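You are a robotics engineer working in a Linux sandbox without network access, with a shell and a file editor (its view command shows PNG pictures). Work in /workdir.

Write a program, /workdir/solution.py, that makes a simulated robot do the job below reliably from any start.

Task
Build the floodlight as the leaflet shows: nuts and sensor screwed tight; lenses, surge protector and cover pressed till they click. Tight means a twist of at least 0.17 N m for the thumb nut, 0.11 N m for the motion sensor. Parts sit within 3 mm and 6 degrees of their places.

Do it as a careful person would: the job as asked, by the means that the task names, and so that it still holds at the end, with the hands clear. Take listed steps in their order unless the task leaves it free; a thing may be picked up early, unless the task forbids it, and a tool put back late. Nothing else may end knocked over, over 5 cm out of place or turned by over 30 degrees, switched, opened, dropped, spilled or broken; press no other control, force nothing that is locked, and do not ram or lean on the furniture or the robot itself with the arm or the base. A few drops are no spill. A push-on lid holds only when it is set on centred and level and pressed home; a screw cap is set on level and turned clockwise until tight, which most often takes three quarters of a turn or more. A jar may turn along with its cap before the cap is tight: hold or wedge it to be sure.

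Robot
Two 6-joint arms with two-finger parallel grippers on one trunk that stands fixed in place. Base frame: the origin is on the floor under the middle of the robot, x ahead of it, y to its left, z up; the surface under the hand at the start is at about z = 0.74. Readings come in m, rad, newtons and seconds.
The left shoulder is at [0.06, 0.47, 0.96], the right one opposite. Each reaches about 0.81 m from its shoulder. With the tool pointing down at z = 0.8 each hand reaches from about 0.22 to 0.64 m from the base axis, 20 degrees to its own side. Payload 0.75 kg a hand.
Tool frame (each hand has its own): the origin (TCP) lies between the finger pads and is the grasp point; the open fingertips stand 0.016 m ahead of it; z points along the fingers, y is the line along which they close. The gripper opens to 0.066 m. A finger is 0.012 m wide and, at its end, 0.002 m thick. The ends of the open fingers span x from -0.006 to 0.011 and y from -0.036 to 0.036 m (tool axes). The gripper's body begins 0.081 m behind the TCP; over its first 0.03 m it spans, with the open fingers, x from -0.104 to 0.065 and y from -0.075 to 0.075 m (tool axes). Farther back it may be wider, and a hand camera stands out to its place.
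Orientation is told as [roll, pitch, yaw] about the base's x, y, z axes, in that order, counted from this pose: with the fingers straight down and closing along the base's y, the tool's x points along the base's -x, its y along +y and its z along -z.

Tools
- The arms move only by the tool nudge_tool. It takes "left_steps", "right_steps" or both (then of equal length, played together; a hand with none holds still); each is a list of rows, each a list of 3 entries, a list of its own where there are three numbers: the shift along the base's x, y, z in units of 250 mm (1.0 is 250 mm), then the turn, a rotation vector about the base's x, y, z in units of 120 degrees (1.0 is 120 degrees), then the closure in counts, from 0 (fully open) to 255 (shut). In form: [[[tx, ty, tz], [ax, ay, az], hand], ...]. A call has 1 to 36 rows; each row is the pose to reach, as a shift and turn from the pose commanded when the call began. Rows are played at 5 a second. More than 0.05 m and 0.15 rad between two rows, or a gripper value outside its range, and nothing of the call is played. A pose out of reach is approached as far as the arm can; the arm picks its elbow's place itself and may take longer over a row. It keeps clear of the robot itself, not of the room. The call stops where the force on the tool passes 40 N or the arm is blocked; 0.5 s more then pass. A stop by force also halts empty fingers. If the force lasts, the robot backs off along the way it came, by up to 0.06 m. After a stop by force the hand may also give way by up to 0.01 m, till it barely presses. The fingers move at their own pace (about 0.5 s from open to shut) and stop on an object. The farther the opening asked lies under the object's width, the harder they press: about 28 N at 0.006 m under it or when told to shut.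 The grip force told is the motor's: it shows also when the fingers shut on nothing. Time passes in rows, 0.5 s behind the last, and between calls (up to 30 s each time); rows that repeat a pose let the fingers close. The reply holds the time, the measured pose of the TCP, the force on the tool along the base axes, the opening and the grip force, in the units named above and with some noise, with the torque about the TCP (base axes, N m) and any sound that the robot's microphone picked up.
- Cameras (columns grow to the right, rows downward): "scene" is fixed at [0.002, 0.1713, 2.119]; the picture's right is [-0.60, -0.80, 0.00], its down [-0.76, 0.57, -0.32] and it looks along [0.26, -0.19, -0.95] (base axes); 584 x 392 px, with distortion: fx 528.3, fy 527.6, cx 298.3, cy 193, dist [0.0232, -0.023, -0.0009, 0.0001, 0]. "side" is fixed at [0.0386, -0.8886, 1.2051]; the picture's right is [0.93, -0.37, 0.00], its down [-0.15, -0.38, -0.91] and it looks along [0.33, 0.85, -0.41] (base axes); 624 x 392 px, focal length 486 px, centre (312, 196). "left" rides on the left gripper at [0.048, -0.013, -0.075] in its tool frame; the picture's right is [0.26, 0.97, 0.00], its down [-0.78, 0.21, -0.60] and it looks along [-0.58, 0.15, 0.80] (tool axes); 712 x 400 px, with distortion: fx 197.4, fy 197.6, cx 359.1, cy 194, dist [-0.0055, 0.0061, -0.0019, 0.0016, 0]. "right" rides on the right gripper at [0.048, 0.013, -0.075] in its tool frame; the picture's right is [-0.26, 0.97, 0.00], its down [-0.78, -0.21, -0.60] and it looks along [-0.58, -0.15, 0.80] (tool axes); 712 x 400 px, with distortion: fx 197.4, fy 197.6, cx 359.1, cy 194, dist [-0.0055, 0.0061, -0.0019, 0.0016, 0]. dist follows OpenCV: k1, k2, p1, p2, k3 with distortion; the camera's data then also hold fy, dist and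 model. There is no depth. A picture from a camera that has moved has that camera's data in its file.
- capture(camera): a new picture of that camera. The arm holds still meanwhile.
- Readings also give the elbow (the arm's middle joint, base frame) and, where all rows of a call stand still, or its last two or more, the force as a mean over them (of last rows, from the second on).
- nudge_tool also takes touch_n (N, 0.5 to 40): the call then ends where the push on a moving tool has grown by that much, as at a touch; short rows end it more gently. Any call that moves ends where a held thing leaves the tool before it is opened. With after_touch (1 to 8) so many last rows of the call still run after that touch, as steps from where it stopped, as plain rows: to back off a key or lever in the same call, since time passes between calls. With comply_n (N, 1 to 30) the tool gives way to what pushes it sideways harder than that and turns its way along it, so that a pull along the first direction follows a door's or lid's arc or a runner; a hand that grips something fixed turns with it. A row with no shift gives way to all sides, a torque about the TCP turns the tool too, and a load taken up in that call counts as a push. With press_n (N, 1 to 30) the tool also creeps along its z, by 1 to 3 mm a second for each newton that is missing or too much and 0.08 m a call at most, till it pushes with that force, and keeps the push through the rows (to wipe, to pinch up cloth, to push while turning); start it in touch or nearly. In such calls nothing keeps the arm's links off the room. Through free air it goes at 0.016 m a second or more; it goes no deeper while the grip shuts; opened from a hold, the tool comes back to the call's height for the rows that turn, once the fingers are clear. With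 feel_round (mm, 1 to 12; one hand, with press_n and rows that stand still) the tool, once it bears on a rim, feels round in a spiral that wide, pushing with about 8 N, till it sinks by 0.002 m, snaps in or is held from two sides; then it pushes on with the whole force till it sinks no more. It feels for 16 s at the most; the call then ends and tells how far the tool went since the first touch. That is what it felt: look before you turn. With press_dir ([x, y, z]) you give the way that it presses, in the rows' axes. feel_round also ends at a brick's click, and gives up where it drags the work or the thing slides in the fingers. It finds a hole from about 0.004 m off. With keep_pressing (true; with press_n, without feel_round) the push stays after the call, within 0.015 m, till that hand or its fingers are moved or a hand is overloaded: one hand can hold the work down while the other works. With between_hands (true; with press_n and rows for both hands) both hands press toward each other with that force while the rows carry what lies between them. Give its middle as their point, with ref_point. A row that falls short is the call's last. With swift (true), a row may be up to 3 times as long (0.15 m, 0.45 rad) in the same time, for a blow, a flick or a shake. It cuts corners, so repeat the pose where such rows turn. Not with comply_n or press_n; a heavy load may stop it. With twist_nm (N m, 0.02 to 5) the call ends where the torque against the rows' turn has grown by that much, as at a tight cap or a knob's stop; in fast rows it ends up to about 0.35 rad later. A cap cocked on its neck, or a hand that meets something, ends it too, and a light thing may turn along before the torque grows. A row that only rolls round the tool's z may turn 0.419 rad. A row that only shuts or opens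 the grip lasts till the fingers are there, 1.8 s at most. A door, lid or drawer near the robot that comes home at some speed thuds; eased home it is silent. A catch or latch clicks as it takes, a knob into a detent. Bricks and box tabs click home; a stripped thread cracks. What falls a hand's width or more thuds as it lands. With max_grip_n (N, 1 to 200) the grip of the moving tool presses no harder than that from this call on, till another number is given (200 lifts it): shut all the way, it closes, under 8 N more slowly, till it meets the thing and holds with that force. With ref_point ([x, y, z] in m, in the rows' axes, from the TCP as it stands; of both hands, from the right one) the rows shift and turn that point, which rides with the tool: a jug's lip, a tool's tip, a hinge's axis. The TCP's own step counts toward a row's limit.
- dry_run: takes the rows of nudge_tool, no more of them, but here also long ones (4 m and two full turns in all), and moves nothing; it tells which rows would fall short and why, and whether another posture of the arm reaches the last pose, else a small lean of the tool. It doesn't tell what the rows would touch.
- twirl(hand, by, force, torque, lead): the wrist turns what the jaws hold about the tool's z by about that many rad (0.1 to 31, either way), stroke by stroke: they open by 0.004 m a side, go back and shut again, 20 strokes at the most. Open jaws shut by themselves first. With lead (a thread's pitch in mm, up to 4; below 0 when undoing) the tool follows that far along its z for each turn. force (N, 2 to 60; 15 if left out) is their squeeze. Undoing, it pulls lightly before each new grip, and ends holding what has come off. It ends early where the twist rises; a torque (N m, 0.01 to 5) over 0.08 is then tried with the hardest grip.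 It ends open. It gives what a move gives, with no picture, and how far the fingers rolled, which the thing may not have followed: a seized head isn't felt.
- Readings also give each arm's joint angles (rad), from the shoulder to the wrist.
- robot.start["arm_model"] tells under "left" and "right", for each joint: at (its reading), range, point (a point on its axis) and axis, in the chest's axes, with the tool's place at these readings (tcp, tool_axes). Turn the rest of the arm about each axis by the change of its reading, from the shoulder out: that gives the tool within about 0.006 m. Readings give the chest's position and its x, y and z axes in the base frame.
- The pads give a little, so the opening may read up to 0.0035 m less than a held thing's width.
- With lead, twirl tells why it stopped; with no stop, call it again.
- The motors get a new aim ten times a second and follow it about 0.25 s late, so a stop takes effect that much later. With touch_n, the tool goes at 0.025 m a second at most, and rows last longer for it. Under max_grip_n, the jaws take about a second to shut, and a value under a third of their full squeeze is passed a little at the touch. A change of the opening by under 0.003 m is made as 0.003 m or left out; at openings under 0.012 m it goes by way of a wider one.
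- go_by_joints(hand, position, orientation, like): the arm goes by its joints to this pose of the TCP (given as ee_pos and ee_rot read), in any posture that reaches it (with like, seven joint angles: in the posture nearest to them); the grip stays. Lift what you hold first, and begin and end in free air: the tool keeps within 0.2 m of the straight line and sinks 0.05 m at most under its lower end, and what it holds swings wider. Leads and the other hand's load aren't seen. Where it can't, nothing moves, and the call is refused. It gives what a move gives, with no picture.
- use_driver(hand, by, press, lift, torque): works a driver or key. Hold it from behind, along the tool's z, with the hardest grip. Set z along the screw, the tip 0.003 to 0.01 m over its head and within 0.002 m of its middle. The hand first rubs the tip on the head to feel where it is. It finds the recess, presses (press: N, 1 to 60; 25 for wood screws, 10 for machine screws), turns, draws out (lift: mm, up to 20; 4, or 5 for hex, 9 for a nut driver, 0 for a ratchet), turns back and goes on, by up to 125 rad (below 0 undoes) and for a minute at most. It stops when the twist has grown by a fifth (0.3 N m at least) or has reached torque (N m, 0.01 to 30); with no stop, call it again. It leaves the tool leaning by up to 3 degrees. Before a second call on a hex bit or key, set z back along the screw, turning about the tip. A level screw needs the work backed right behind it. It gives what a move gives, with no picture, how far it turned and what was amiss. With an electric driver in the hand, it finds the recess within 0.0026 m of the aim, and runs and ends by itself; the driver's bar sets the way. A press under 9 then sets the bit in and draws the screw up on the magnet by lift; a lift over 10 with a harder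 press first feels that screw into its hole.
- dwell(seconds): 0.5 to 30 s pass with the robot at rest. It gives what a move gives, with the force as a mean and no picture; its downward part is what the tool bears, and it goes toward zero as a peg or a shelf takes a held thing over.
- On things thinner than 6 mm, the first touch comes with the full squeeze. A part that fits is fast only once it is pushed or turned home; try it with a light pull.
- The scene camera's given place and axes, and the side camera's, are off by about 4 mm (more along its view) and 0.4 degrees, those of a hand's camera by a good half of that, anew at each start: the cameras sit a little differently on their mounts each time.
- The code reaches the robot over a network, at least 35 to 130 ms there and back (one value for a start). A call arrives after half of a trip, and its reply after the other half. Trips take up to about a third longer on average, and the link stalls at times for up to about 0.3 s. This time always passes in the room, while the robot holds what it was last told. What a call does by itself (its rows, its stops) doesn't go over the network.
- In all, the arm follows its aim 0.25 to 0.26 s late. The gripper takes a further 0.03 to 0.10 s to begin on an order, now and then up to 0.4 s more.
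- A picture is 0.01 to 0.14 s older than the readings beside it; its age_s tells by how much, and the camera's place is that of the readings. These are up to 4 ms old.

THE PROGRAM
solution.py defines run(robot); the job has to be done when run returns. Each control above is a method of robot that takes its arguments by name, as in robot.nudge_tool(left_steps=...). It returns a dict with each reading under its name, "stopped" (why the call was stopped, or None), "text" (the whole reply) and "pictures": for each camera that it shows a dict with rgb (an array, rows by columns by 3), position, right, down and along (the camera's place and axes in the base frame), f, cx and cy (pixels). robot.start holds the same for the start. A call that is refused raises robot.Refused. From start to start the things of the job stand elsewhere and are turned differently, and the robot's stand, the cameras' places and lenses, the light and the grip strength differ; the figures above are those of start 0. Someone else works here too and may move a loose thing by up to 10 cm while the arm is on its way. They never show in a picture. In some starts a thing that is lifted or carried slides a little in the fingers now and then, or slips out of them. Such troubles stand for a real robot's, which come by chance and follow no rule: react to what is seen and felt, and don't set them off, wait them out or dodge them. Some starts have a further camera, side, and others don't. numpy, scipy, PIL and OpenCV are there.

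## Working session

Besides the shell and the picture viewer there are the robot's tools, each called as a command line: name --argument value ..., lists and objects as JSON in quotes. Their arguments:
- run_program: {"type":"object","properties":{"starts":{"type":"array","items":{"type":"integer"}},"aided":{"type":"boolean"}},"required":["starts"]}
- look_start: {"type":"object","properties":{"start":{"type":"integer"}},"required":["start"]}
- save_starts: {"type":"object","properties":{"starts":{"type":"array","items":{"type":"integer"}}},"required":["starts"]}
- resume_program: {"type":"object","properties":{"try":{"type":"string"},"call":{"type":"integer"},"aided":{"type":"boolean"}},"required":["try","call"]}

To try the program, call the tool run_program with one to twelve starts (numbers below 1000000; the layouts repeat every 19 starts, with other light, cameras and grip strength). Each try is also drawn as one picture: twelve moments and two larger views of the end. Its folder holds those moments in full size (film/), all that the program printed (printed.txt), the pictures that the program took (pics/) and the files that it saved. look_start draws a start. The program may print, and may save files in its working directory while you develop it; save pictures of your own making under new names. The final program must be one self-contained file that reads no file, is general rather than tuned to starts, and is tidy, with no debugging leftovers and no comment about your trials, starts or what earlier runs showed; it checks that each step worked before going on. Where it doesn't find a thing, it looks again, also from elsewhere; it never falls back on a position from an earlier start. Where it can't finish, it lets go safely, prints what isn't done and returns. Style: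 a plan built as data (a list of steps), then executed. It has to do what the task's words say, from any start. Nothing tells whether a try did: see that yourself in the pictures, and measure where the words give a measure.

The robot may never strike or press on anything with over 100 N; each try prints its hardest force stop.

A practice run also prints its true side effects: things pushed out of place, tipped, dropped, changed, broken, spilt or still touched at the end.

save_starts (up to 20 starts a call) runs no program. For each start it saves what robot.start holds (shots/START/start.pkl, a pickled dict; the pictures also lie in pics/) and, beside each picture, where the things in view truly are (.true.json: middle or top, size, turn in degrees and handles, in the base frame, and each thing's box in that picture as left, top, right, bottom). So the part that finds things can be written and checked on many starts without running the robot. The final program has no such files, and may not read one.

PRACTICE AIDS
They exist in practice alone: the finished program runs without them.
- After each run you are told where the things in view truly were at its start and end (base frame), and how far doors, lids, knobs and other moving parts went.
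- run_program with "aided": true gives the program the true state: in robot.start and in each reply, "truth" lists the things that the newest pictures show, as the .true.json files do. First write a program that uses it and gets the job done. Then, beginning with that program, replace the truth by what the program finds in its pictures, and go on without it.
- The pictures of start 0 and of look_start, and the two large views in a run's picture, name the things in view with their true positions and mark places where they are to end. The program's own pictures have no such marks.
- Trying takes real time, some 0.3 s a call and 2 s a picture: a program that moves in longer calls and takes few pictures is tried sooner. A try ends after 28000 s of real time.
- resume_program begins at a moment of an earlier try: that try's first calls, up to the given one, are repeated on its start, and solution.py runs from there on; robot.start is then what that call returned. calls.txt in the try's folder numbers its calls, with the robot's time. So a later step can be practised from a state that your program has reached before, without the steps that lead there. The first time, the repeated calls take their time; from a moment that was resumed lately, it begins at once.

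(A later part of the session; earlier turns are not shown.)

```bash
cd /workdir && wc -l src/*.py && cat build.py && cat lg && ls runs | tail -30
```

```text
  101 src/a_geom.py
  162 src/b_shapes.py
  147 src/c_vision.py
  248 src/d_arm.py
   74 src/e_plan.py
  120 src/f_chart.py
  465 src/g_job.py
 1317 total
"""build.py [final] | [until=N] [from=RUN:STEP] [extra=FILE]"""
import sys,glob,pickle
o=dict((a.split('=')+[1])[:2] for a in sys.argv[1:])
s=''.join(open(f).read() for f in sorted(glob.glob('/workdir/src/*.py')))
if 'final' not in o:
    res=None
    if 'from' in o:
        run,step=o['from'].split(':'); d=glob.glob(f'/workdir/runs/{run}*')[0]
        L=pickle.load(open(d+'/log.pkl','rb')); off=int(open(d+'/calls.txt').read().strip().split('\n')[-1].split()[0])-max(l.get('n',0) for l in L)
        l=[l for l in L if l['kind']=='state' and l['step']==int(step)][0]; res=pickle.dumps(l['state']); print('resume',d,'at call',l['n']+off)
    s+=open('/workdir/dev/hooks.py').read()+f"RESUME={res!r}\nUNTIL={o.get('until',99)}\nONLY=[{o.get('only','')}]\n"
    if 'extra' in o: s+=open(o['extra']).read()
open('/workdir/solution.py','w').write(s); compile(s,'s','exec')
#!/bin/bash
# lg RUN [from-step] [to-step] [grep -v pattern]
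sed -e 's/  */ /g' -e 's/\[ /[/g' runs/$1*/log.txt | awk -v a="STEP ${2} " -v b="STEP ${3:-99} " -v all="$2" 'all==""||index($0,a){p=1} index($0,b){exit} p' | grep -Ev "${4:- mv }" | cut -c1-330
002_start0
003_start0
004_start0
005_start0
008_start0
009_start0
010_start0
011_start0
012_start0
013_start0
014_start0
015_start0
016_start0
017_start0
018_start0
019_start0
020_start0
021_start0
022_start0
022_start1
022_start2
022_start4
023_start1
023_start2
023_start4
```

```bash
cd /workdir && cat src/a_geom.py src/b_shapes.py src/e_plan.py
```

```text
"""Builds the floodlight in the order of its leaflet.

The fixed camera tells roughly where things lie. Each hand camera then fits edge models to what it
sees: the floodlight's body and the fingers calibrate the arm, and the part in the fingers tells how
it is held. The soft joints are steered one by one across their friction.

Lengths are millimetres, angles radians and poses 4 x 4 matrices. A part's frame has its origin in
the middle of its underside, z up and y along its longer side.
"""
import itertools
from dataclasses import dataclass, replace

import cv2
import numpy as np
from scipy.optimize import linear_sum_assignment
from scipy.spatial import ConvexHull
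from scipy.spatial.transform import Rotation

DEG = np.pi / 180
TABLE = 740.0
UP = np.array([0.0, 0.0, 1.0])


class Trouble(Exception):
    """A step has not worked."""


# ---------------------------------------------------------------------------------------- geometry

def pose(shift=(0, 0, 0), turn=(0, 0, 0)):
    """The pose with that origin and that rotation vector or matrix."""
    result = np.eye(4)
    turn = np.array(turn, float)
    result[:3, :3] = turn if turn.ndim == 2 else cv2.Rodrigues(turn)[0]
    result[:3, 3] = shift
    return result


def level(x, y, z, yaw=0.0):
    return pose((x, y, z), (0, 0, yaw))


def raised(frame, height):
    return level(0, 0, height) @ frame


def inverse(frame):
    return pose(-frame[:3, 3] @ frame[:3, :3], frame[:3, :3].T)


def carry(frame, points):
    return np.asarray(points) @ frame[:3, :3].T + frame[:3, 3]


def rotation_vector(matrix):
    return Rotation.from_matrix(matrix[:3, :3]).as_rotvec()


def twist(frame):
    """A pose as six numbers: its shift and its rotation vector."""
    return np.r_[frame[:3, 3], rotation_vector(frame)]


def untwist(six):
    return pose(six[:3], six[3:])


def difference(goal, start):
    """The shift and the turn from one pose to another, along the base's axes."""
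    return np.r_[goal[:3, 3] - start[:3, 3], rotation_vector(goal[:3, :3] @ start[:3, :3].T)]


def heading(frame):
    return np.arctan2(frame[1, 0], frame[0, 0])


def wrapped(angle):
    return (angle + np.pi) % (2 * np.pi) - np.pi


def slant(frame):
    return np.arccos(np.clip(frame[2, 2], -1, 1))


def apart(first, second):
    """The distance between two poses as seen from above."""
    return np.linalg.norm(first[:2, 3] - second[:2, 3])


def unit(vectors):
    return vectors / (np.linalg.norm(vectors, axis=-1, keepdims=True) + 1e-12)


def spread(x, y, z, roll, pitch, yaw):
    """The covariance of a twist from its deviations in millimetres and degrees."""
    return np.diag([x, y, z, roll * DEG, pitch * DEG, yaw * DEG]) ** 2


FINGERS_DOWN = pose(turn=(0, np.pi, 0))


# ------------------------------------------------------------------------------------------ shapes

def line_samples(start, end, step):
    start, end = np.array(start, float), np.array(end, float)
    count = int(np.linalg.norm(end - start) / step + 0.5)
    shares = (np.arange(count)[:, None] + 0.5) / max(count, 1)
    return start + shares * (end - start), np.tile(unit(end - start), (count, 1))


def circle_samples(centre, radius, height, step):
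    angles = np.linspace(0, 2 * np.pi, max(6, int(2 * np.pi * radius / step)), endpoint=False)
    cos, sin = np.cos(angles), np.sin(angles)
    return np.c_[centre + radius * np.c_[cos, sin], np.full(len(cos), height)], np.c_[-sin, cos, 0 * cos]


def slab_span(eye, rays, low, high):
    """Where rays enter and leave the room between parallel planes."""
    first, second = (low - eye) / rays, (high - eye) / rays
    return np.minimum(first, second), np.maximum(first, second)


def tube_span(eye, rays, centre, radius):
    """Where rays enter and leave an endless upright tube."""
    offset = eye[:2] - centre
    square, linear = (rays[:, :2] ** 2).sum(1), rays[:, :2] @ offset
    under_root = linear ** 2 - square * (offset @ offset - radius ** 2)
    root = np.sqrt(np.maximum(under_root, 0))
    return np.where(under_root > 0, (-linear - root) / square, np.inf), (root - linear) / square


class Block:
    """An upright box (two half sizes) or cylinder (a radius), with its rough colours and its holes."""

    def __init__(self, centre, half, heights, top, side=None, holes=()):
        self.centre, self.half = np.array(centre, float), np.array(half, float)
        self.low, self.high = heights
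        self.top = np.ones(3) * top
        self.side = self.top / 2 if side is None else np.ones(3) * side
        self.holes = holes

    def moved(self, x, y, z):
        holes = [(np.add(centre, (x, y)), radius) for centre, radius in self.holes]
        return Block(self.centre + (x, y), self.half, (self.low + z, self.high + z), self.top, self.side, holes)

    def cast(self, eye, rays):
        """The depth and the colour at which each ray meets the block."""
        lid, floor = slab_span(eye[2], rays[:, 2], self.low, self.high)
        if self.half.ndim:
            near, far = slab_span(eye[:2], rays[:, :2], self.centre - self.half, self.centre + self.half)
            near, far = near.max(1), far.min(1)
        else:
            near, far = tube_span(eye, rays, self.centre, self.half)
        depth, on_top = np.maximum(near, lid), lid >= near
        depth[(depth > np.minimum(far, floor)) | (depth < 0)] = np.inf
        for centre, radius in self.holes:
            near, far = tube_span(eye, rays, np.array(centre), radius)
            inside = on_top & (near < lid) & (lid < far)
            depth[inside] = np.where(far < floor, far, np.inf)[inside]
            on_top &= ~inside
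        return depth, np.where(on_top[:, None], self.top, self.side)

    def curves(self, eye, step):
        """Points and tangents on all that may show as an edge from the eye."""
        if self.half.ndim:
            corners = self.centre + self.half * [(1, 1), (-1, 1), (-1, -1), (1, -1)]
        else:
            offset = eye[:2] - self.centre
            opening = np.arccos(min(1.0, self.half / np.linalg.norm(offset)))
            angles = np.arctan2(offset[1], offset[0]) + np.array([-opening, opening])
            corners = self.centre + self.half * np.c_[np.cos(angles), np.sin(angles)]
        for corner in corners:
            yield line_samples((*corner, self.low), (*corner, self.high), step)
        for height in (self.high, self.low) if self.high - self.low > 1 else (self.high,):
            for centre, radius in self.holes:
                yield circle_samples(centre, radius, height, step)
            if self.half.ndim:
                for start, end in zip(corners, np.roll(corners, 1, 0)):
                    yield line_samples((*start, height), (*end, height), step)
            else:
                yield circle_samples(self.centre, self.half, height, step)


class Hull:
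    """The convex hull of some corners: it hides what lies behind it, but has no edges to be fitted."""

    def __init__(self, corners, colour):
        self.planes, self.colour = ConvexHull(corners).equations, np.ones(3) * colour

    def cast(self, eye, rays):
        slopes = rays @ self.planes[:, :3].T + 1e-9
        depths = -(self.planes[:, :3] @ eye + self.planes[:, 3]) / slopes
        near, far = np.where(slopes < 0, depths, 0).max(1), np.where(slopes > 0, depths, np.inf).min(1)
        return np.where(near < far, near, np.inf), np.tile(self.colour, (len(rays), 1))

    def curves(self, eye, step):
        return ()


def walls(centre, half, thickness, heights):
    """The four walls of a rim or a pocket."""
    (x, y), (depth, width), inset = centre, half, thickness / 2
    return [block for sign in (-1, 1) for block in (
        Block((x + sign * (depth - inset), y), (inset, width), heights, 135, 55),
        Block((x, y + sign * (width - inset)), (depth, inset), heights, 135, 55))]


def dome(radius, base, top, colour, layers):
    """Half an ellipsoid as a stack of discs."""
    angles = np.arange(1, layers + 1) / (layers + 1) * np.pi / 2
    return [Block((0, 0), radius * np.cos(a), (base, base + (top - base) * np.sin(a)), colour, colour)
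            for a in angles]


def finger_corners(opening):
    """The corners of each finger in the tool's frame."""
    corners = [(x, y, 17) for x in (-2.5, 11) for y in (-0.7, 3.5)]
    corners += [(-14.5, -0.7, -56), (-14.5, 30, -56), (25, -0.7, -40), (26, 30, -40)]
    return [(np.array(corners) + (0, opening / 2, 0)) * (1, side, 1) for side in (-1, 1)]


def finger_shape(opening):
    """Both fingers and their roots in the tool's frame."""
    outline = (-15, -53), (-15, -90), (33, -90), (33, -48), (26, -39)
    roots = [[(x, side * (y + opening / 2), z) for x, z in outline for y in (-0.7, 48)] for side in (-1, 1)]
    return [Hull(corners, 42) for corners in finger_corners(opening) + roots]


WOOD = np.array([130.0, 98.0, 72.0])
IVORY, FROSTED, YELLOW, GLARE = (220, 212, 198), (215, 222, 220), (235, 210, 70), 240
ROW_X, STUD_Y, LENS_PITCH = -37.0, 88.0, 30.0
FLOOR_Z, PAD_Z, STUD_Z, POCKET_Z, BOSS_Z = 23.0, 33.0, 50.0, 29.0, 31.0

LEAFLET_SHAPE = [Hull([(x, y, z) for x, z in ((-6, 0), (-6, 16), (130, 275), (200, 0)) for y in (-216, 216)], 230)]
MAT_SHAPE = [Block((0, 0), (100, 160), (2.9, 3), (62, 95, 72), (62, 95, 72))]
BODY_SHAPE = [
    Block((0, 0), (75, 125), (18, FLOOR_Z), 115, 55),
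    Block((ROW_X, 0), (15.75, 99.8), (FLOOR_Z, PAD_Z), 225, 90),
    Block((38, -72), 10.9, (FLOOR_Z, BOSS_Z), 45, 42),
    Block((38, -72), 5, (BOSS_Z, 40), 45, 45),
    *[Block((ROW_X, y), 2.9, (PAD_Z, STUD_Z - 1), 160, 160) for y in (-STUD_Y, STUD_Y)],
    *walls((0, 0), (75, 125), 2.5, (FLOOR_Z, 27.1)),
    *walls((38, 68.2), (20.7, 37.8), 1.8, (FLOOR_Z, POCKET_Z)),
    *walls((38, 6.1), (14.9, 14.9), 2.2, (FLOOR_Z, POCKET_Z)),
    Hull(list(itertools.product((-74, 74), (-124, 124), (3, 18))), 55),
    Hull(list(itertools.product((28, 48), (125, 144), (8, 26))), 55),
]
BOARD_LOOKS = [[Block((0, 0), (22.1, 100.1), (0, 3), 240, 170, [((0, y), 3.3) for y in (-STUD_Y, STUD_Y)])]]
PLATE_LOOKS = [[Block((0, 0), (20, 100), (0, 6), 70, 32, [((0, y), 3.2) for y in (-STUD_Y, STUD_Y)]
                      + [((0, n * LENS_PITCH), 10) for n in range(-2, 3)])]]
NUT_LOOKS = [[Block((0, 0), 12, (4, 13), top, (110, 70, 12), [((0, 0), 3)])]
             for top in ((185, 130, 35), (240, 215, 95), GLARE)]
LENS_LOOKS = [[Block((0, 0), 9.5, (0, 6), 120, 120), Block((0, 0), 12, (6, 15.5), FROSTED, 150),
               *dome(12, 15.5, 18, FROSTED, 2)]]
SURGE_LOOKS = [[Block((0, 0), (11.75, 11.75), (0, 24), top, (35, 55, 100))]
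               for top in ((70, 105, 165), (140, 160, 215), GLARE)]
DRIVER_LOOKS = [[Block((0, 0), (18, 35), (0, 22), 235, 130), Block((x, 0), (1.85, 35), (22, 22.1), (90, 135, 205), 130)]
                for x in (-16.2, 16.2)]
COVER_LOOKS = [[Block((0, 0), (24, 60.5), (0, 30), 165, 85), Block((0, 0), (8.1, 35.1), (30, 30.1), YELLOW, YELLOW)]]
SENSOR_LOOKS = [[Block((0, 0), 16, (0, 14), 38, 32), Block((0, 0), 14, (14, 16), IVORY, IVORY),
                 *dome(14, 15.5, 29.3, IVORY, 8)]]


# -------------------------------------------------------------------------------------------- plan

@dataclass(eq=False)
class Kind:
    """A kind of part; the fingers close across its width."""
    name: str
    looks: list         # the shapes as which it may show
    size: tuple         # width, length, height
    tips: float         # how far over its underside the fingertips hold it
    turns: int          # how many turns about its upright axis leave it the same
    rest: float = 0.0   # how far over the table it waits
    traits: tuple = ()  # for a small part, the range of each of the traits that Chart.traits tells

    def mismatch(self, traits):
        return np.linalg.norm((traits - np.clip(traits, *np.transpose(self.traits))) / TRAIT_UNITS)


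ROUND = 24
TRAIT_UNITS = np.array([0.06, 0.06, 15, 1.5, 0.04])
BOARD = Kind("diode board", BOARD_LOOKS, (44, 200, 3), -4.0, 2, rest=16)
PLATE = Kind("lens plate", PLATE_LOOKS, (40, 200, 6), -1.5, 2, rest=16)
NUT = Kind("thumb nut", NUT_LOOKS, (24.5, 24.5, 13), 4.0, ROUND,
           traits=((0, 0.6), (0.1, 1.3), (50, 99), (14, 25), (0, 0.2)))
LENS = Kind("lens", LENS_LOOKS, (24, 24, 18), 9.0, ROUND,
            traits=((0.97, 1.1), (0.06, 0.22), (62, 99), (22.5, 24.8), (0, 0.06)))
SURGE = Kind("surge protector", SURGE_LOOKS, (24, 24, 24), 12.0, 4,
             traits=((0.6, 1.3), (-1.5, -0.15), (35, 99), (0, 30), (0, 1)))
DRIVER = Kind("lamp driver", DRIVER_LOOKS, (36, 70, 22), 11.0, 2)
COVER = Kind("gear cover", COVER_LOOKS, (48, 121, 30), 14.0, 2)
SENSOR = Kind("motion sensor", SENSOR_LOOKS, (32, 32, 29), 4.5, ROUND,
              traits=((0.95, 1.1), (0.05, 0.26), (15, 50), (26, 31), (0, 0.1)))
MAT = Kind("body on its mat", [MAT_SHAPE + BODY_SHAPE], (200, 320, 3), 0, 1)
BODY = Kind("body", [BODY_SHAPE], (150, 270, 27), 0, 1)
LEAFLET = Kind("leaflet", [LEAFLET_SHAPE], (600, 430, 120), 0, 1)


@dataclass(eq=False)
class Step:
    """One part to be put on the body."""
    kind: Kind
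    seat: tuple         # where its underside ends, in the body's frame
    entry: float        # the height at which it meets what guides it
    left: float         # the height over its seat from which on it is guided
    fastening: str      # "lay", "press" or "screw"
    amount: float = 0   # the greatest push in newtons, or the twist in newton metres
    turns: float = 0    # how many turns its thread runs freely


PLAN = [
    Step(BOARD, (ROW_X, 0, PAD_Z), STUD_Z, 3, "lay"),
    Step(PLATE, (ROW_X, 0, PAD_Z + 3), STUD_Z, 3, "lay"),
    *[Step(NUT, (ROW_X, y, PAD_Z + 9), STUD_Z, 7.3, "screw", 0.17, 6) for y in (-STUD_Y, STUD_Y)],
    *[Step(LENS, (ROW_X, n * LENS_PITCH, PAD_Z + 3), PAD_Z + 9, 3.6, "press", 26) for n in range(-2, 3)],
    Step(SURGE, (38, 6, FLOOR_Z), POCKET_Z, 3.6, "press", 26),
    Step(DRIVER, (38, 68, FLOOR_Z), POCKET_Z, 2.5, "lay"),
    Step(COVER, (38, 48.5, FLOOR_Z), FLOOR_Z + 24, 7, "press", 26),
    Step(SENSOR, (38, -72, BOSS_Z), BOSS_Z + 9.5, 8.5, "screw", 0.11, 3),
]


@dataclass(eq=False)
class Thing:
    """A part where it was last seen."""
    kind: Kind
    pose: np.ndarray

    def distance(self, points):
        """How far these points are from it."""
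        local, size = carry(inverse(self.pose), points), np.array(self.kind.size)
        radius = size[0] / 2 * (self.kind.turns == ROUND)
        aside = np.linalg.norm(np.maximum(np.abs(local[..., :2]) - size[:2] / 2 + radius, 0), axis=-1) - radius
        return np.maximum(aside, local[..., 2] - size[2])
```

```bash
cd /workdir && cat src/c_vision.py src/d_arm.py
```

```text
# ------------------------------------------------------------------------------------------ vision

CHANNELS = np.array([[1 / 3, 1 / 3, 1 / 3], [1.2, -1.2, 0], [0.6, 0.6, -1.2]])


@dataclass
class Edges:
    """Samples on the visible edges of a shape."""
    points: np.ndarray      # in the shape's frame
    pixels: np.ndarray
    normals: np.ndarray     # across the edge, in the picture
    contrast: np.ndarray    # the change of the channels that is expected along the normal
    slopes: np.ndarray      # pixels along the normal for each part of the shape's twist


@dataclass
class Fit:
    """Where a shape was found, how surely, and which share of its edges the picture bears out."""
    pose: np.ndarray
    covariance: np.ndarray
    score: float
    shape: list


def sample(image, pixels):
    grid = pixels.reshape(len(pixels), -1, 2).astype(np.float32)
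    values = cv2.remap(image, grid, None, cv2.INTER_LINEAR, borderMode=cv2.BORDER_REPLICATE)
    return values.reshape(pixels.shape[:-1] + image.shape[2:])


class View:
    """A picture with its camera. A scene is a list of (shape, pose) pairs."""

    def __init__(self, picture):
        axes = np.array([picture["right"], picture["down"], picture["along"]]).T
        self.pose = pose(np.array(picture["position"]) * 1000, rotation_vector(axes))
        self.focal = np.array([picture["f"], picture.get("fy", picture["f"])])
        self.centre = np.array([picture["cx"], picture["cy"]])
        self.distortion = picture.get("dist", np.zeros(5))
        self.rgb = np.asarray(picture["rgb"], np.float32)
        self.channels = (self.rgb @ CHANNELS.T).astype(np.float32)
        self.foreground = []

    def project(self, points):
        local = carry(inverse(self.pose), points)
        depth = np.maximum(local[..., 2], 1e-3)
        x, y = np.clip(local[..., 0] / depth, -3, 3), np.clip(local[..., 1] / depth, -3, 3)
        (k1, k2, p1, p2, k3), r = self.distortion, x * x + y * y
        gain = 1 + r * (k1 + r * (k2 + r * k3))
        return self.centre + self.focal * np.stack([x * gain + 2 * p1 * x * y + p2 * (r + 2 * x * x),
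                                                    y * gain + 2 * p2 * x * y + p1 * (r + 2 * y * y)], -1)

    def shows(self, pixels):
        return ((pixels > 4) & (pixels < np.array(self.rgb.shape[1::-1]) - 5)).all(-1)

    def cast(self, scene, rays):
        """The depth and the colour that the scene has along each ray."""
        depth, colour = np.full(len(rays), np.inf), np.tile(WOOD, (len(rays), 1))
        for shape, frame in scene:
            eye, local = carry(inverse(frame), self.pose[:3, 3]), rays @ frame[:3, :3] + 1e-12
            for solid in shape:
                own_depth, own_colour = solid.cast(eye, local)
                nearer = own_depth < depth
                depth[nearer], colour[nearer] = own_depth[nearer], own_colour[nearer]
        return depth, colour

    def edges(self, shape, frame, scene):
        """The edges that the shape should show at that pose among the other things."""
        eye = carry(inverse(frame), self.pose[:3, 3])
        step = 4 * np.linalg.norm(eye) / self.focal[0]
        points, tangents = map(np.vstack, zip(*[c for solid in shape for c in solid.curves(eye, step)]))
        seen = self.shows(self.project(carry(frame, points)))
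        points, tangents = points[seen], tangents[seen]
        across = unit(np.cross(points - eye, tangents))
        pixels = self.project(carry(frame, points))
        motion = np.stack([self.project(carry(frame, points + d)) - pixels for d in np.eye(3) / 20], -1) * 20
        normals = unit(np.einsum("nij,nj->ni", motion, tangents))[:, ::-1] * (1, -1)
        normals *= np.sign(np.einsum("ni,nij,nj->n", normals, motion, across))[:, None]
        slopes = np.einsum("ni,nij->nj", normals, motion)
        rays = np.vstack([unit(points - eye) + side * across for side in (3e-4, -3e-4)]) @ frame[:3, :3].T
        depth, colour = self.cast([(shape, frame), *scene, *self.foreground], rays)
        contrast = (colour[:len(points)] - colour[len(points):]) @ CHANNELS.T
        keep = depth.reshape(2, -1).min(0) > np.linalg.norm(points - eye, axis=1) - 1.2
        keep &= np.linalg.norm(contrast, axis=1) > 12
        return Edges(points[keep], pixels[keep], normals[keep], contrast[keep],
                     np.c_[slopes, np.cross(points, slopes)][keep])

    def measure(self, edges, reach):
        """How far along its normal each edge really lies, and how strong it is."""
        steps = np.arange(-reach - 1.5, reach + 1.6, 0.5)
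        normals = edges.normals[:, None, None]
        pixels = (edges.pixels[:, None, None] + normals * steps[:, None, None]
                  + normals[..., ::-1] * (1, -1) * np.array([[-1.5], [-0.5], [0.5], [1.5]]))
        profile = np.einsum("nsc,nc->ns", sample(self.channels, pixels).mean(2), unit(edges.contrast))
        rise = (profile[:, 4:] + profile[:, 3:-1] - profile[:, 1:-3] - profile[:, :-4]) / 3
        before, here, after, steps = rise[:, :-2], rise[:, 1:-1], rise[:, 2:], steps[3:-3]
        peaks = np.where((here >= before) & (here > after), np.maximum(here, 0), 0)
        offsets = steps + 0.25 * np.clip((before - after) / np.minimum(before - 2 * here + after, -1e-6), -1, 1)
        best = np.arange(len(peaks)), (peaks * np.exp(-(steps / reach) ** 2)).argmax(1)
        return offsets[best], peaks[best]

    def search(self, edges, frame, covariance, blur):
        """The twist, drawn from that covariance, under which the edges suit the picture best."""
        random = np.random.default_rng(0)
        chosen = random.permutation(len(edges.points))[:250]
        points, wanted = edges.points[chosen], unit(edges.contrast[chosen])
        wanted = np.c_[wanted * edges.normals[chosen, :1], wanted * edges.normals[chosen, 1:]]
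        weights = np.minimum(np.linalg.norm(edges.contrast[chosen], axis=1), 120)
        mean = np.zeros(6)
        for sigma in np.geomspace(blur, 1.0, int(3 + blur)):
            smooth = cv2.GaussianBlur(self.channels, (0, 0), sigma) * (sigma / 8)
            twists = random.multivariate_normal(mean, covariance, 600)
            moved = points @ Rotation.from_rotvec(-twists[:, 3:]).as_matrix() + twists[:, None, :3]
            pixels = self.project(carry(frame, moved))
            rise = np.concatenate([sample(cv2.Sobel(smooth, -1, *d), pixels) for d in ((1, 0), (0, 1))], -1)
            best = twists[np.argsort(np.tanh((rise * wanted).sum(2) / 14) @ weights)[-40:]]
            mean, covariance = best.mean(0), 1.3 * np.cov(best.T)
        return mean

    def fit(self, shape, frame, covariance, scene=()):
        """Finds a shape near the expected pose; the covariance is that of a twist in its own frame."""
        edges = self.edges(shape, frame, scene)
        if len(edges.points) < 8:
            return Fit(frame, covariance, 0.0, shape)
        doubt = np.sqrt(np.einsum("ni,ij,nj->n", edges.slopes, covariance, edges.slopes).mean())
        change = self.search(edges, frame, covariance, min(0.7 * doubt, 7)) if doubt > 2 else np.zeros(6)
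        prior = np.linalg.inv(covariance)
        for reach in (4, 3, 2, 2):
            edges = self.edges(shape, frame @ untwist(change), scene)
            if len(edges.points) < 8:
                return Fit(frame, covariance, 0.0, shape)
            offsets, strength = self.measure(edges, reach)
            misses = offsets
            for _ in range(6):
                weights = 1.5 * strength ** 2 / (strength ** 2 + 100) / (1 + (4 * misses / reach) ** 2)
                information = prior + edges.slopes.T @ (edges.slopes * weights[:, None])
                step = np.linalg.solve(information, edges.slopes.T @ (weights * offsets) - prior @ change)
                misses = offsets - edges.slopes @ step
            change = change + step
        borne_out = np.clip(strength / 6 - 0.3, 0, 1) * np.clip(2 - 1.5 * np.abs(misses), 0, 1)
        score = np.average(borne_out, weights=np.minimum(np.linalg.norm(edges.contrast, axis=1), 80))
        return Fit(frame @ untwist(change), np.linalg.inv(information), score, shape)

    def fit_any(self, looks, frame, covariance, scene=()):
        return max((self.fit(shape, frame, covariance, scene) for shape in looks), key=lambda fit: fit.score)


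# --------------------------------------------------------------------------------------------- arm

JOINTS = [0, 1, 3, 4, 5, 6]
STIFFNESS = np.array([43e3, 265e3, 227e3, 78e3, 37e3, 10.4e3])      # N mm for each radian
ERROR_SIZES = np.r_[np.array([1.5, 0.4, 0.4, 3.5, 3.5, 3.5]) * DEG,  # the joints' zeros
                    8, 8, 2.5,                                       # the arm's place
                    2.5, 2.5, 2.5, np.full(3, 0.3 * DEG)]            # the camera's mount
ROLL_RANGE = 155 * DEG
LIGHT_GRIP, FIRM_GRIP = 9, 200
FULL_OPENING, FINGER_REACH, WRIST_LENGTH, WRIST_REACH = 66.1, 16.0, 200.0, 590.0


class Arm:
    """One arm with its camera. Poses are true ones, as far as the calibration knows them."""

    def __init__(self, robot, name):
        self.robot, self.name = robot, name
        model, chest = robot.start["arm_model"][name], np.array(robot.start["chest position"])
        self.zero = np.array(model["at"])[JOINTS]
        self.axes = unit(np.array(model["axis"])[JOINTS])
        self.pivots = (np.array(model["point"])[JOINTS] + chest) * 1000
        self.zero_tool = pose((model["tcp"] + chest) * 1000, rotation_vector(np.array(model["tool_axes"]).T))
        self.mount = inverse(self.zero_tool) @ View(robot.start["pictures"][name]).pose
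        self.errors, self.covariance = np.zeros(len(ERROR_SIZES)), np.diag(ERROR_SIZES ** 2)
        self.joints = self.zero     # as they are read
        self.aim = self.zero        # as they are meant to be
        self.command = self.zero    # as they are told to be: ahead of the aim by sag, friction and load
        self.load = np.zeros(6)
        self.opening, self.closure, self.grip = FULL_OPENING, 0, FIRM_GRIP
        self.sounds = ""
        self.read(robot.start)

    # kinematics

    def forward(self, joints):
        """The tool's pose and its Jacobian for these joint angles."""
        frame, axes, pivots = np.eye(4), [], []
        for axis, pivot, angle in zip(self.axes, self.pivots, joints - self.zero):
            axes.append(frame[:3, :3] @ axis)
            pivots.append(carry(frame, pivot))
            turn = cv2.Rodrigues(axis * angle)[0]
            frame = frame @ pose(pivot - turn @ pivot, turn)
        tool = frame @ self.zero_tool
        return tool, np.c_[np.cross(axes, tool[:3, 3] - pivots), axes].T

    def tool_at(self, joints, errors):
        return pose(errors[6:9]) @ self.forward(joints + errors[:6])[0]

    def camera_at(self, errors):
        return self.tool_at(self.joints, errors) @ self.mount @ untwist(errors[9:])

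    @property
    def tool(self):
        return self.tool_at(self.joints, self.errors)

    def stretch(self, tool):
        """The way from the shoulder to the wrist."""
        return carry(tool, (0, 0, -WRIST_LENGTH)) - self.pivots[1] - self.errors[6:9]

    def roll(self, tool):
        """How far the hand is turned from its middle position, anticlockwise as seen from above."""
        x, y, _ = self.stretch(tool)
        return wrapped(heading(tool @ FINGERS_DOWN) - np.arctan2(y, x))

    def within_reach(self, tool):
        """That pose, leaned towards the shoulder as far as the wrist needs it."""
        for _ in range(120):
            way = self.stretch(tool)
            if np.linalg.norm(way) < WRIST_REACH:
                break
            tool = pose(tool[:3, 3], cv2.Rodrigues(unit(np.cross(way, UP)) * DEG / 2)[0] @ tool[:3, :3])
        return tool

    def solve(self, goal):
        """The joint readings at which the tool has that pose."""
        joints = self.zero.copy()
        (x, y, _), (start_x, start_y, _) = self.stretch(goal), self.stretch(self.zero_tool)
        joints[0] += self.axes[0, 2] * wrapped(np.arctan2(y, x) - np.arctan2(start_y, start_x))
        joints[5] += self.axes[5, 2] * (self.roll(goal) - self.roll(self.zero_tool))
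        for _ in range(50):
            tool, jacobian = self.forward(joints)
            miss = difference(pose(-self.errors[6:9]) @ goal, tool)
            if np.abs(miss).max() < 1e-5:
                return joints - self.errors[:6]
            step = np.linalg.lstsq(jacobian, miss, rcond=None)[0]
            joints += step / max(1, 3 * np.abs(step).max())
        raise Trouble(f"the {self.name} arm doesn't reach {goal[:3, 3].round()}")

    # senses

    def read(self, reply):
        reading = Rotation.from_euler("xyz", reply[f"{self.name}_ee_rot"]).as_matrix()
        self.joints = np.array(reply[f"{self.name}_joint angles"])[JOINTS]
        self.refine_joints(pose(np.array(reply[f"{self.name}_ee_pos"]) * 1000, reading) @ FINGERS_DOWN)
        self.opening = reply[f"{self.name}_gripper_width"] * 1000
        self.sounds += reply["text"]

    def heard_click(self):
        return "snap" in self.sounds or "click" in self.sounds

    def refine_joints(self, reading):
        """The tool's pose is read more finely than the joints are."""
        weights = np.array([10, 10, 10, 3000, 3000, 3000])
        tool, jacobian = self.forward(self.joints)
        slopes, miss = jacobian * weights[:, None], difference(reading, tool) * weights
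        self.joints = self.joints + np.linalg.solve(slopes.T @ slopes + 2e5 * np.eye(6), slopes.T @ miss)

    def look(self):
        reply = self.robot.capture(camera=self.name)
        self.sounds += reply["text"]
        view = View(reply["pictures"][self.name])
        self.refine_joints(view.pose @ inverse(self.mount))
        view.pose, view.foreground = self.camera_at(self.errors), [(finger_shape(self.opening), self.tool)]
        return view

    def sighting(self, seen, frame, errors):
        """The twist between a sighting and the pose that these errors foretell, with its slopes."""
        def miss(trial):
            return twist(inverse(self.camera_at(trial) @ seen) @ frame)

        here = miss(errors)
        return here, np.array([(miss(errors + d) - here) / d.sum() for d in np.diag(ERROR_SIZES / 100)]).T

    def doubt(self, view, frame):
        """The covariance of the place where something at that pose appears."""
        slopes = self.sighting(inverse(view.pose) @ frame, frame, self.errors)[1]
        return slopes @ self.covariance @ slopes.T

    def calibrate(self, view, fit, frame):
        """Learns the arm's errors from the fit of something that truly is at that pose."""
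        seen, before = inverse(view.pose) @ fit.pose, self.errors
        self.covariance[6:9, 6:9] += np.diag([0.4, 0.4, 0.2]) ** 2
        noise = fit.covariance + spread(0.15, 0.15, 0.2, 0.12, 0.12, 0.08)
        for _ in range(3):
            miss, slopes = self.sighting(seen, frame, self.errors)
            gain = self.covariance @ slopes.T @ np.linalg.inv(slopes @ self.covariance @ slopes.T + noise)
            self.errors = before - gain @ (miss + slopes @ (before - self.errors))
        self.covariance = self.covariance - gain @ slopes @ self.covariance
        view.pose, view.foreground = self.camera_at(self.errors), [(finger_shape(self.opening), self.tool)]

    # motion

    def lead(self, joints, sense):
        """How far the commands have to be ahead of joints that move in that sense, from -1 to 1."""
        load = 0.3 + np.linalg.norm(self.stretch(self.forward(joints)[0])[:2]) / 860
        sag, friction = np.array([[0, 3 + 17 * load, 10, 0, 0, 0], [1.5, 15 * load, 6, 0, 0, 0]]) / 1000
        return friction * np.clip(sense, -1, 1) - sag

    def anchor(self):
        """Makes the commanded pose known again; rows only count from it."""
        self.aim, self.command, self.load = self.joints, self.joints, np.zeros(6)
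        command = self.joints + self.lead(self.joints, 0)
        tool = self.forward(command)[0] @ FINGERS_DOWN
        self.read(self.robot.go_by_joints(hand=self.name, position=(tool[:3, 3] / 1000).tolist(),
                                          orientation=Rotation.from_matrix(tool[:3, :3]).as_euler("xyz").tolist(),
                                          like=np.insert(command, 2, 0).tolist()))
        self.command = command

    def play(self, commands, step=45.0, turn=0.125, rest=0, **options):
        """Leads the commanded pose along straight lines through these joint angles; gives what stopped it."""
        origin, rows = self.forward(self.command)[0], []
        for first, second in zip([self.command, *commands], commands):
            start, middle, end = (self.forward(joints)[0] for joints in (first, (first + second) / 2, second))
            angle = np.linalg.norm(difference(middle, start)[3:]) + np.linalg.norm(difference(end, middle)[3:])
            count = int(max(np.linalg.norm(end[:3, 3] - start[:3, 3]) / step, angle / turn)) + 1
            for share in np.arange(1, count + 1) / count:
                tool = self.forward(first + share * (second - first))[0]
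                tool[:3, 3] = start[:3, 3] + share * (end[:3, 3] - start[:3, 3])
                change = difference(tool, origin)
                rows.append([(change[:3] / 250).tolist(), (change[3:] / (120 * DEG)).tolist(), self.closure])
        rows += rows[-1:] * rest
        if len(rows) > 36:
            commands = commands if len(commands) > 1 else [(self.command + commands[0]) / 2, *commands]
            return self.play(commands[:-1], step, turn) or self.play(commands[-1:], step, turn, rest, **options)
        reply = self.robot.nudge_tool(**{f"{self.name}_steps": rows}, **options)
        self.read(reply)
        self.command = commands[-1]
        if reply["stopped"] or "out of reach" in reply["text"]:
            self.anchor()
        return reply["stopped"]

    def move(self, *goals, **options):
        """Goes through free air along straight lines."""
        commands = []
        for goal in goals:
            before, self.aim = self.aim, self.solve(self.within_reach(goal))
            commands.append(self.aim + self.lead(self.aim, 1000 * (self.aim - before)))
        self.load = np.zeros(6)
        stopped = self.play(commands, **options)
        if stopped:
            raise Trouble(f"the {self.name} arm has {stopped}")

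    def travel(self, goal, height):
        """Goes to a pose with the tool at least that high on its way across."""
        self.move(*[raised(tool, height - tool[2, 3]) for tool in (self.tool, goal) if tool[2, 3] < height - 3],
                  goal, rest=1)

    def miss(self, goal, point):
        """The way that a point of the tool's frame still has to go: x, y, z and the turn about z."""
        return difference(goal @ pose(point), self.tool @ pose(point))[[0, 1, 2, 5]]

    def steer(self, goal, point, gain=0.7, slack=0.0, step=6.0, force=0.0):
        """One small step of that point: the shoulder sets its height, the wrist all else."""
        jacobian = self.forward(self.joints + self.errors[:6])[1]
        jacobian[:3] += np.cross(jacobian[3:].T, self.tool[:3, :3] @ point).T
        slopes, miss = jacobian[[0, 1, 2, 5]], self.miss(goal, point)
        way = np.clip(miss * (gain, gain, abs(miss[2]) > slack, gain), -step, step)
        swing = np.linalg.solve(slopes[:, [1, 3, 4, 5]], way)[0] * (way[2] != 0)
        change = np.eye(6)[1] * (self.joints[1] + swing - self.aim[1])
        aside = slopes[[0, 1, 3]]
        change[3:] = np.linalg.solve(aside[:, 3:], way[[0, 1, 3]] - aside[:, 1] * (change[1] + gain * (swing - change[1])))
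        lead = self.command - self.aim - self.load
        self.aim, self.load = self.aim + change, -force * jacobian[2] / STIFFNESS
        senses = [np.sign(force or -way[2])] * 2 if force or way[2] else (-0.55, 0.55)
        lead[1] = np.clip(self.command[1] - self.joints[1], *(self.lead(self.aim, sense)[1] for sense in senses))
        self.play([self.aim + lead + self.load], step=8, rest=int(force > 5))
        return self.miss(goal, point)

    def bear(self, force):
        """Stays where it is and pushes down with that force."""
        self.steer(self.tool, (0, 0, 0), gain=0, slack=1, force=force)

    def settle(self, goal, point, aside, upright, tries=7):
        """Steers till the point is within these distances."""
        miss = self.miss(goal, point)
        for _ in range(tries):
            if max(np.linalg.norm(miss[:2]), abs(miss[3]) * 80) < aside and abs(miss[2]) < upright:
                break
            miss = self.steer(goal, point, slack=upright, step=8)

    def spin(self, angle):
        """Rolls the hand anticlockwise; gives the clockwise twist, in newton metres, with which it ends."""
        change = np.eye(6)[5] * angle * np.sign(self.axes[5, 2])
        self.aim = self.aim + change
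        self.play([self.command + change], turn=0.4, rest=1)
        return (self.joints - self.command)[5] * np.sign(self.axes[5, 2]) * STIFFNESS[5] / 1000

    def open(self, width, rest=1):
        self.closure = int(255 * np.clip(1 - width / FULL_OPENING, 0, 1))
        self.play([self.command], rest=rest, max_grip_n=self.grip)

    def squeeze(self, grip):
        """Shuts the fingers with at most so many newtons."""
        if (self.closure, self.grip) != (255, grip):
            self.grip = grip
            self.open(0, rest=2)
```

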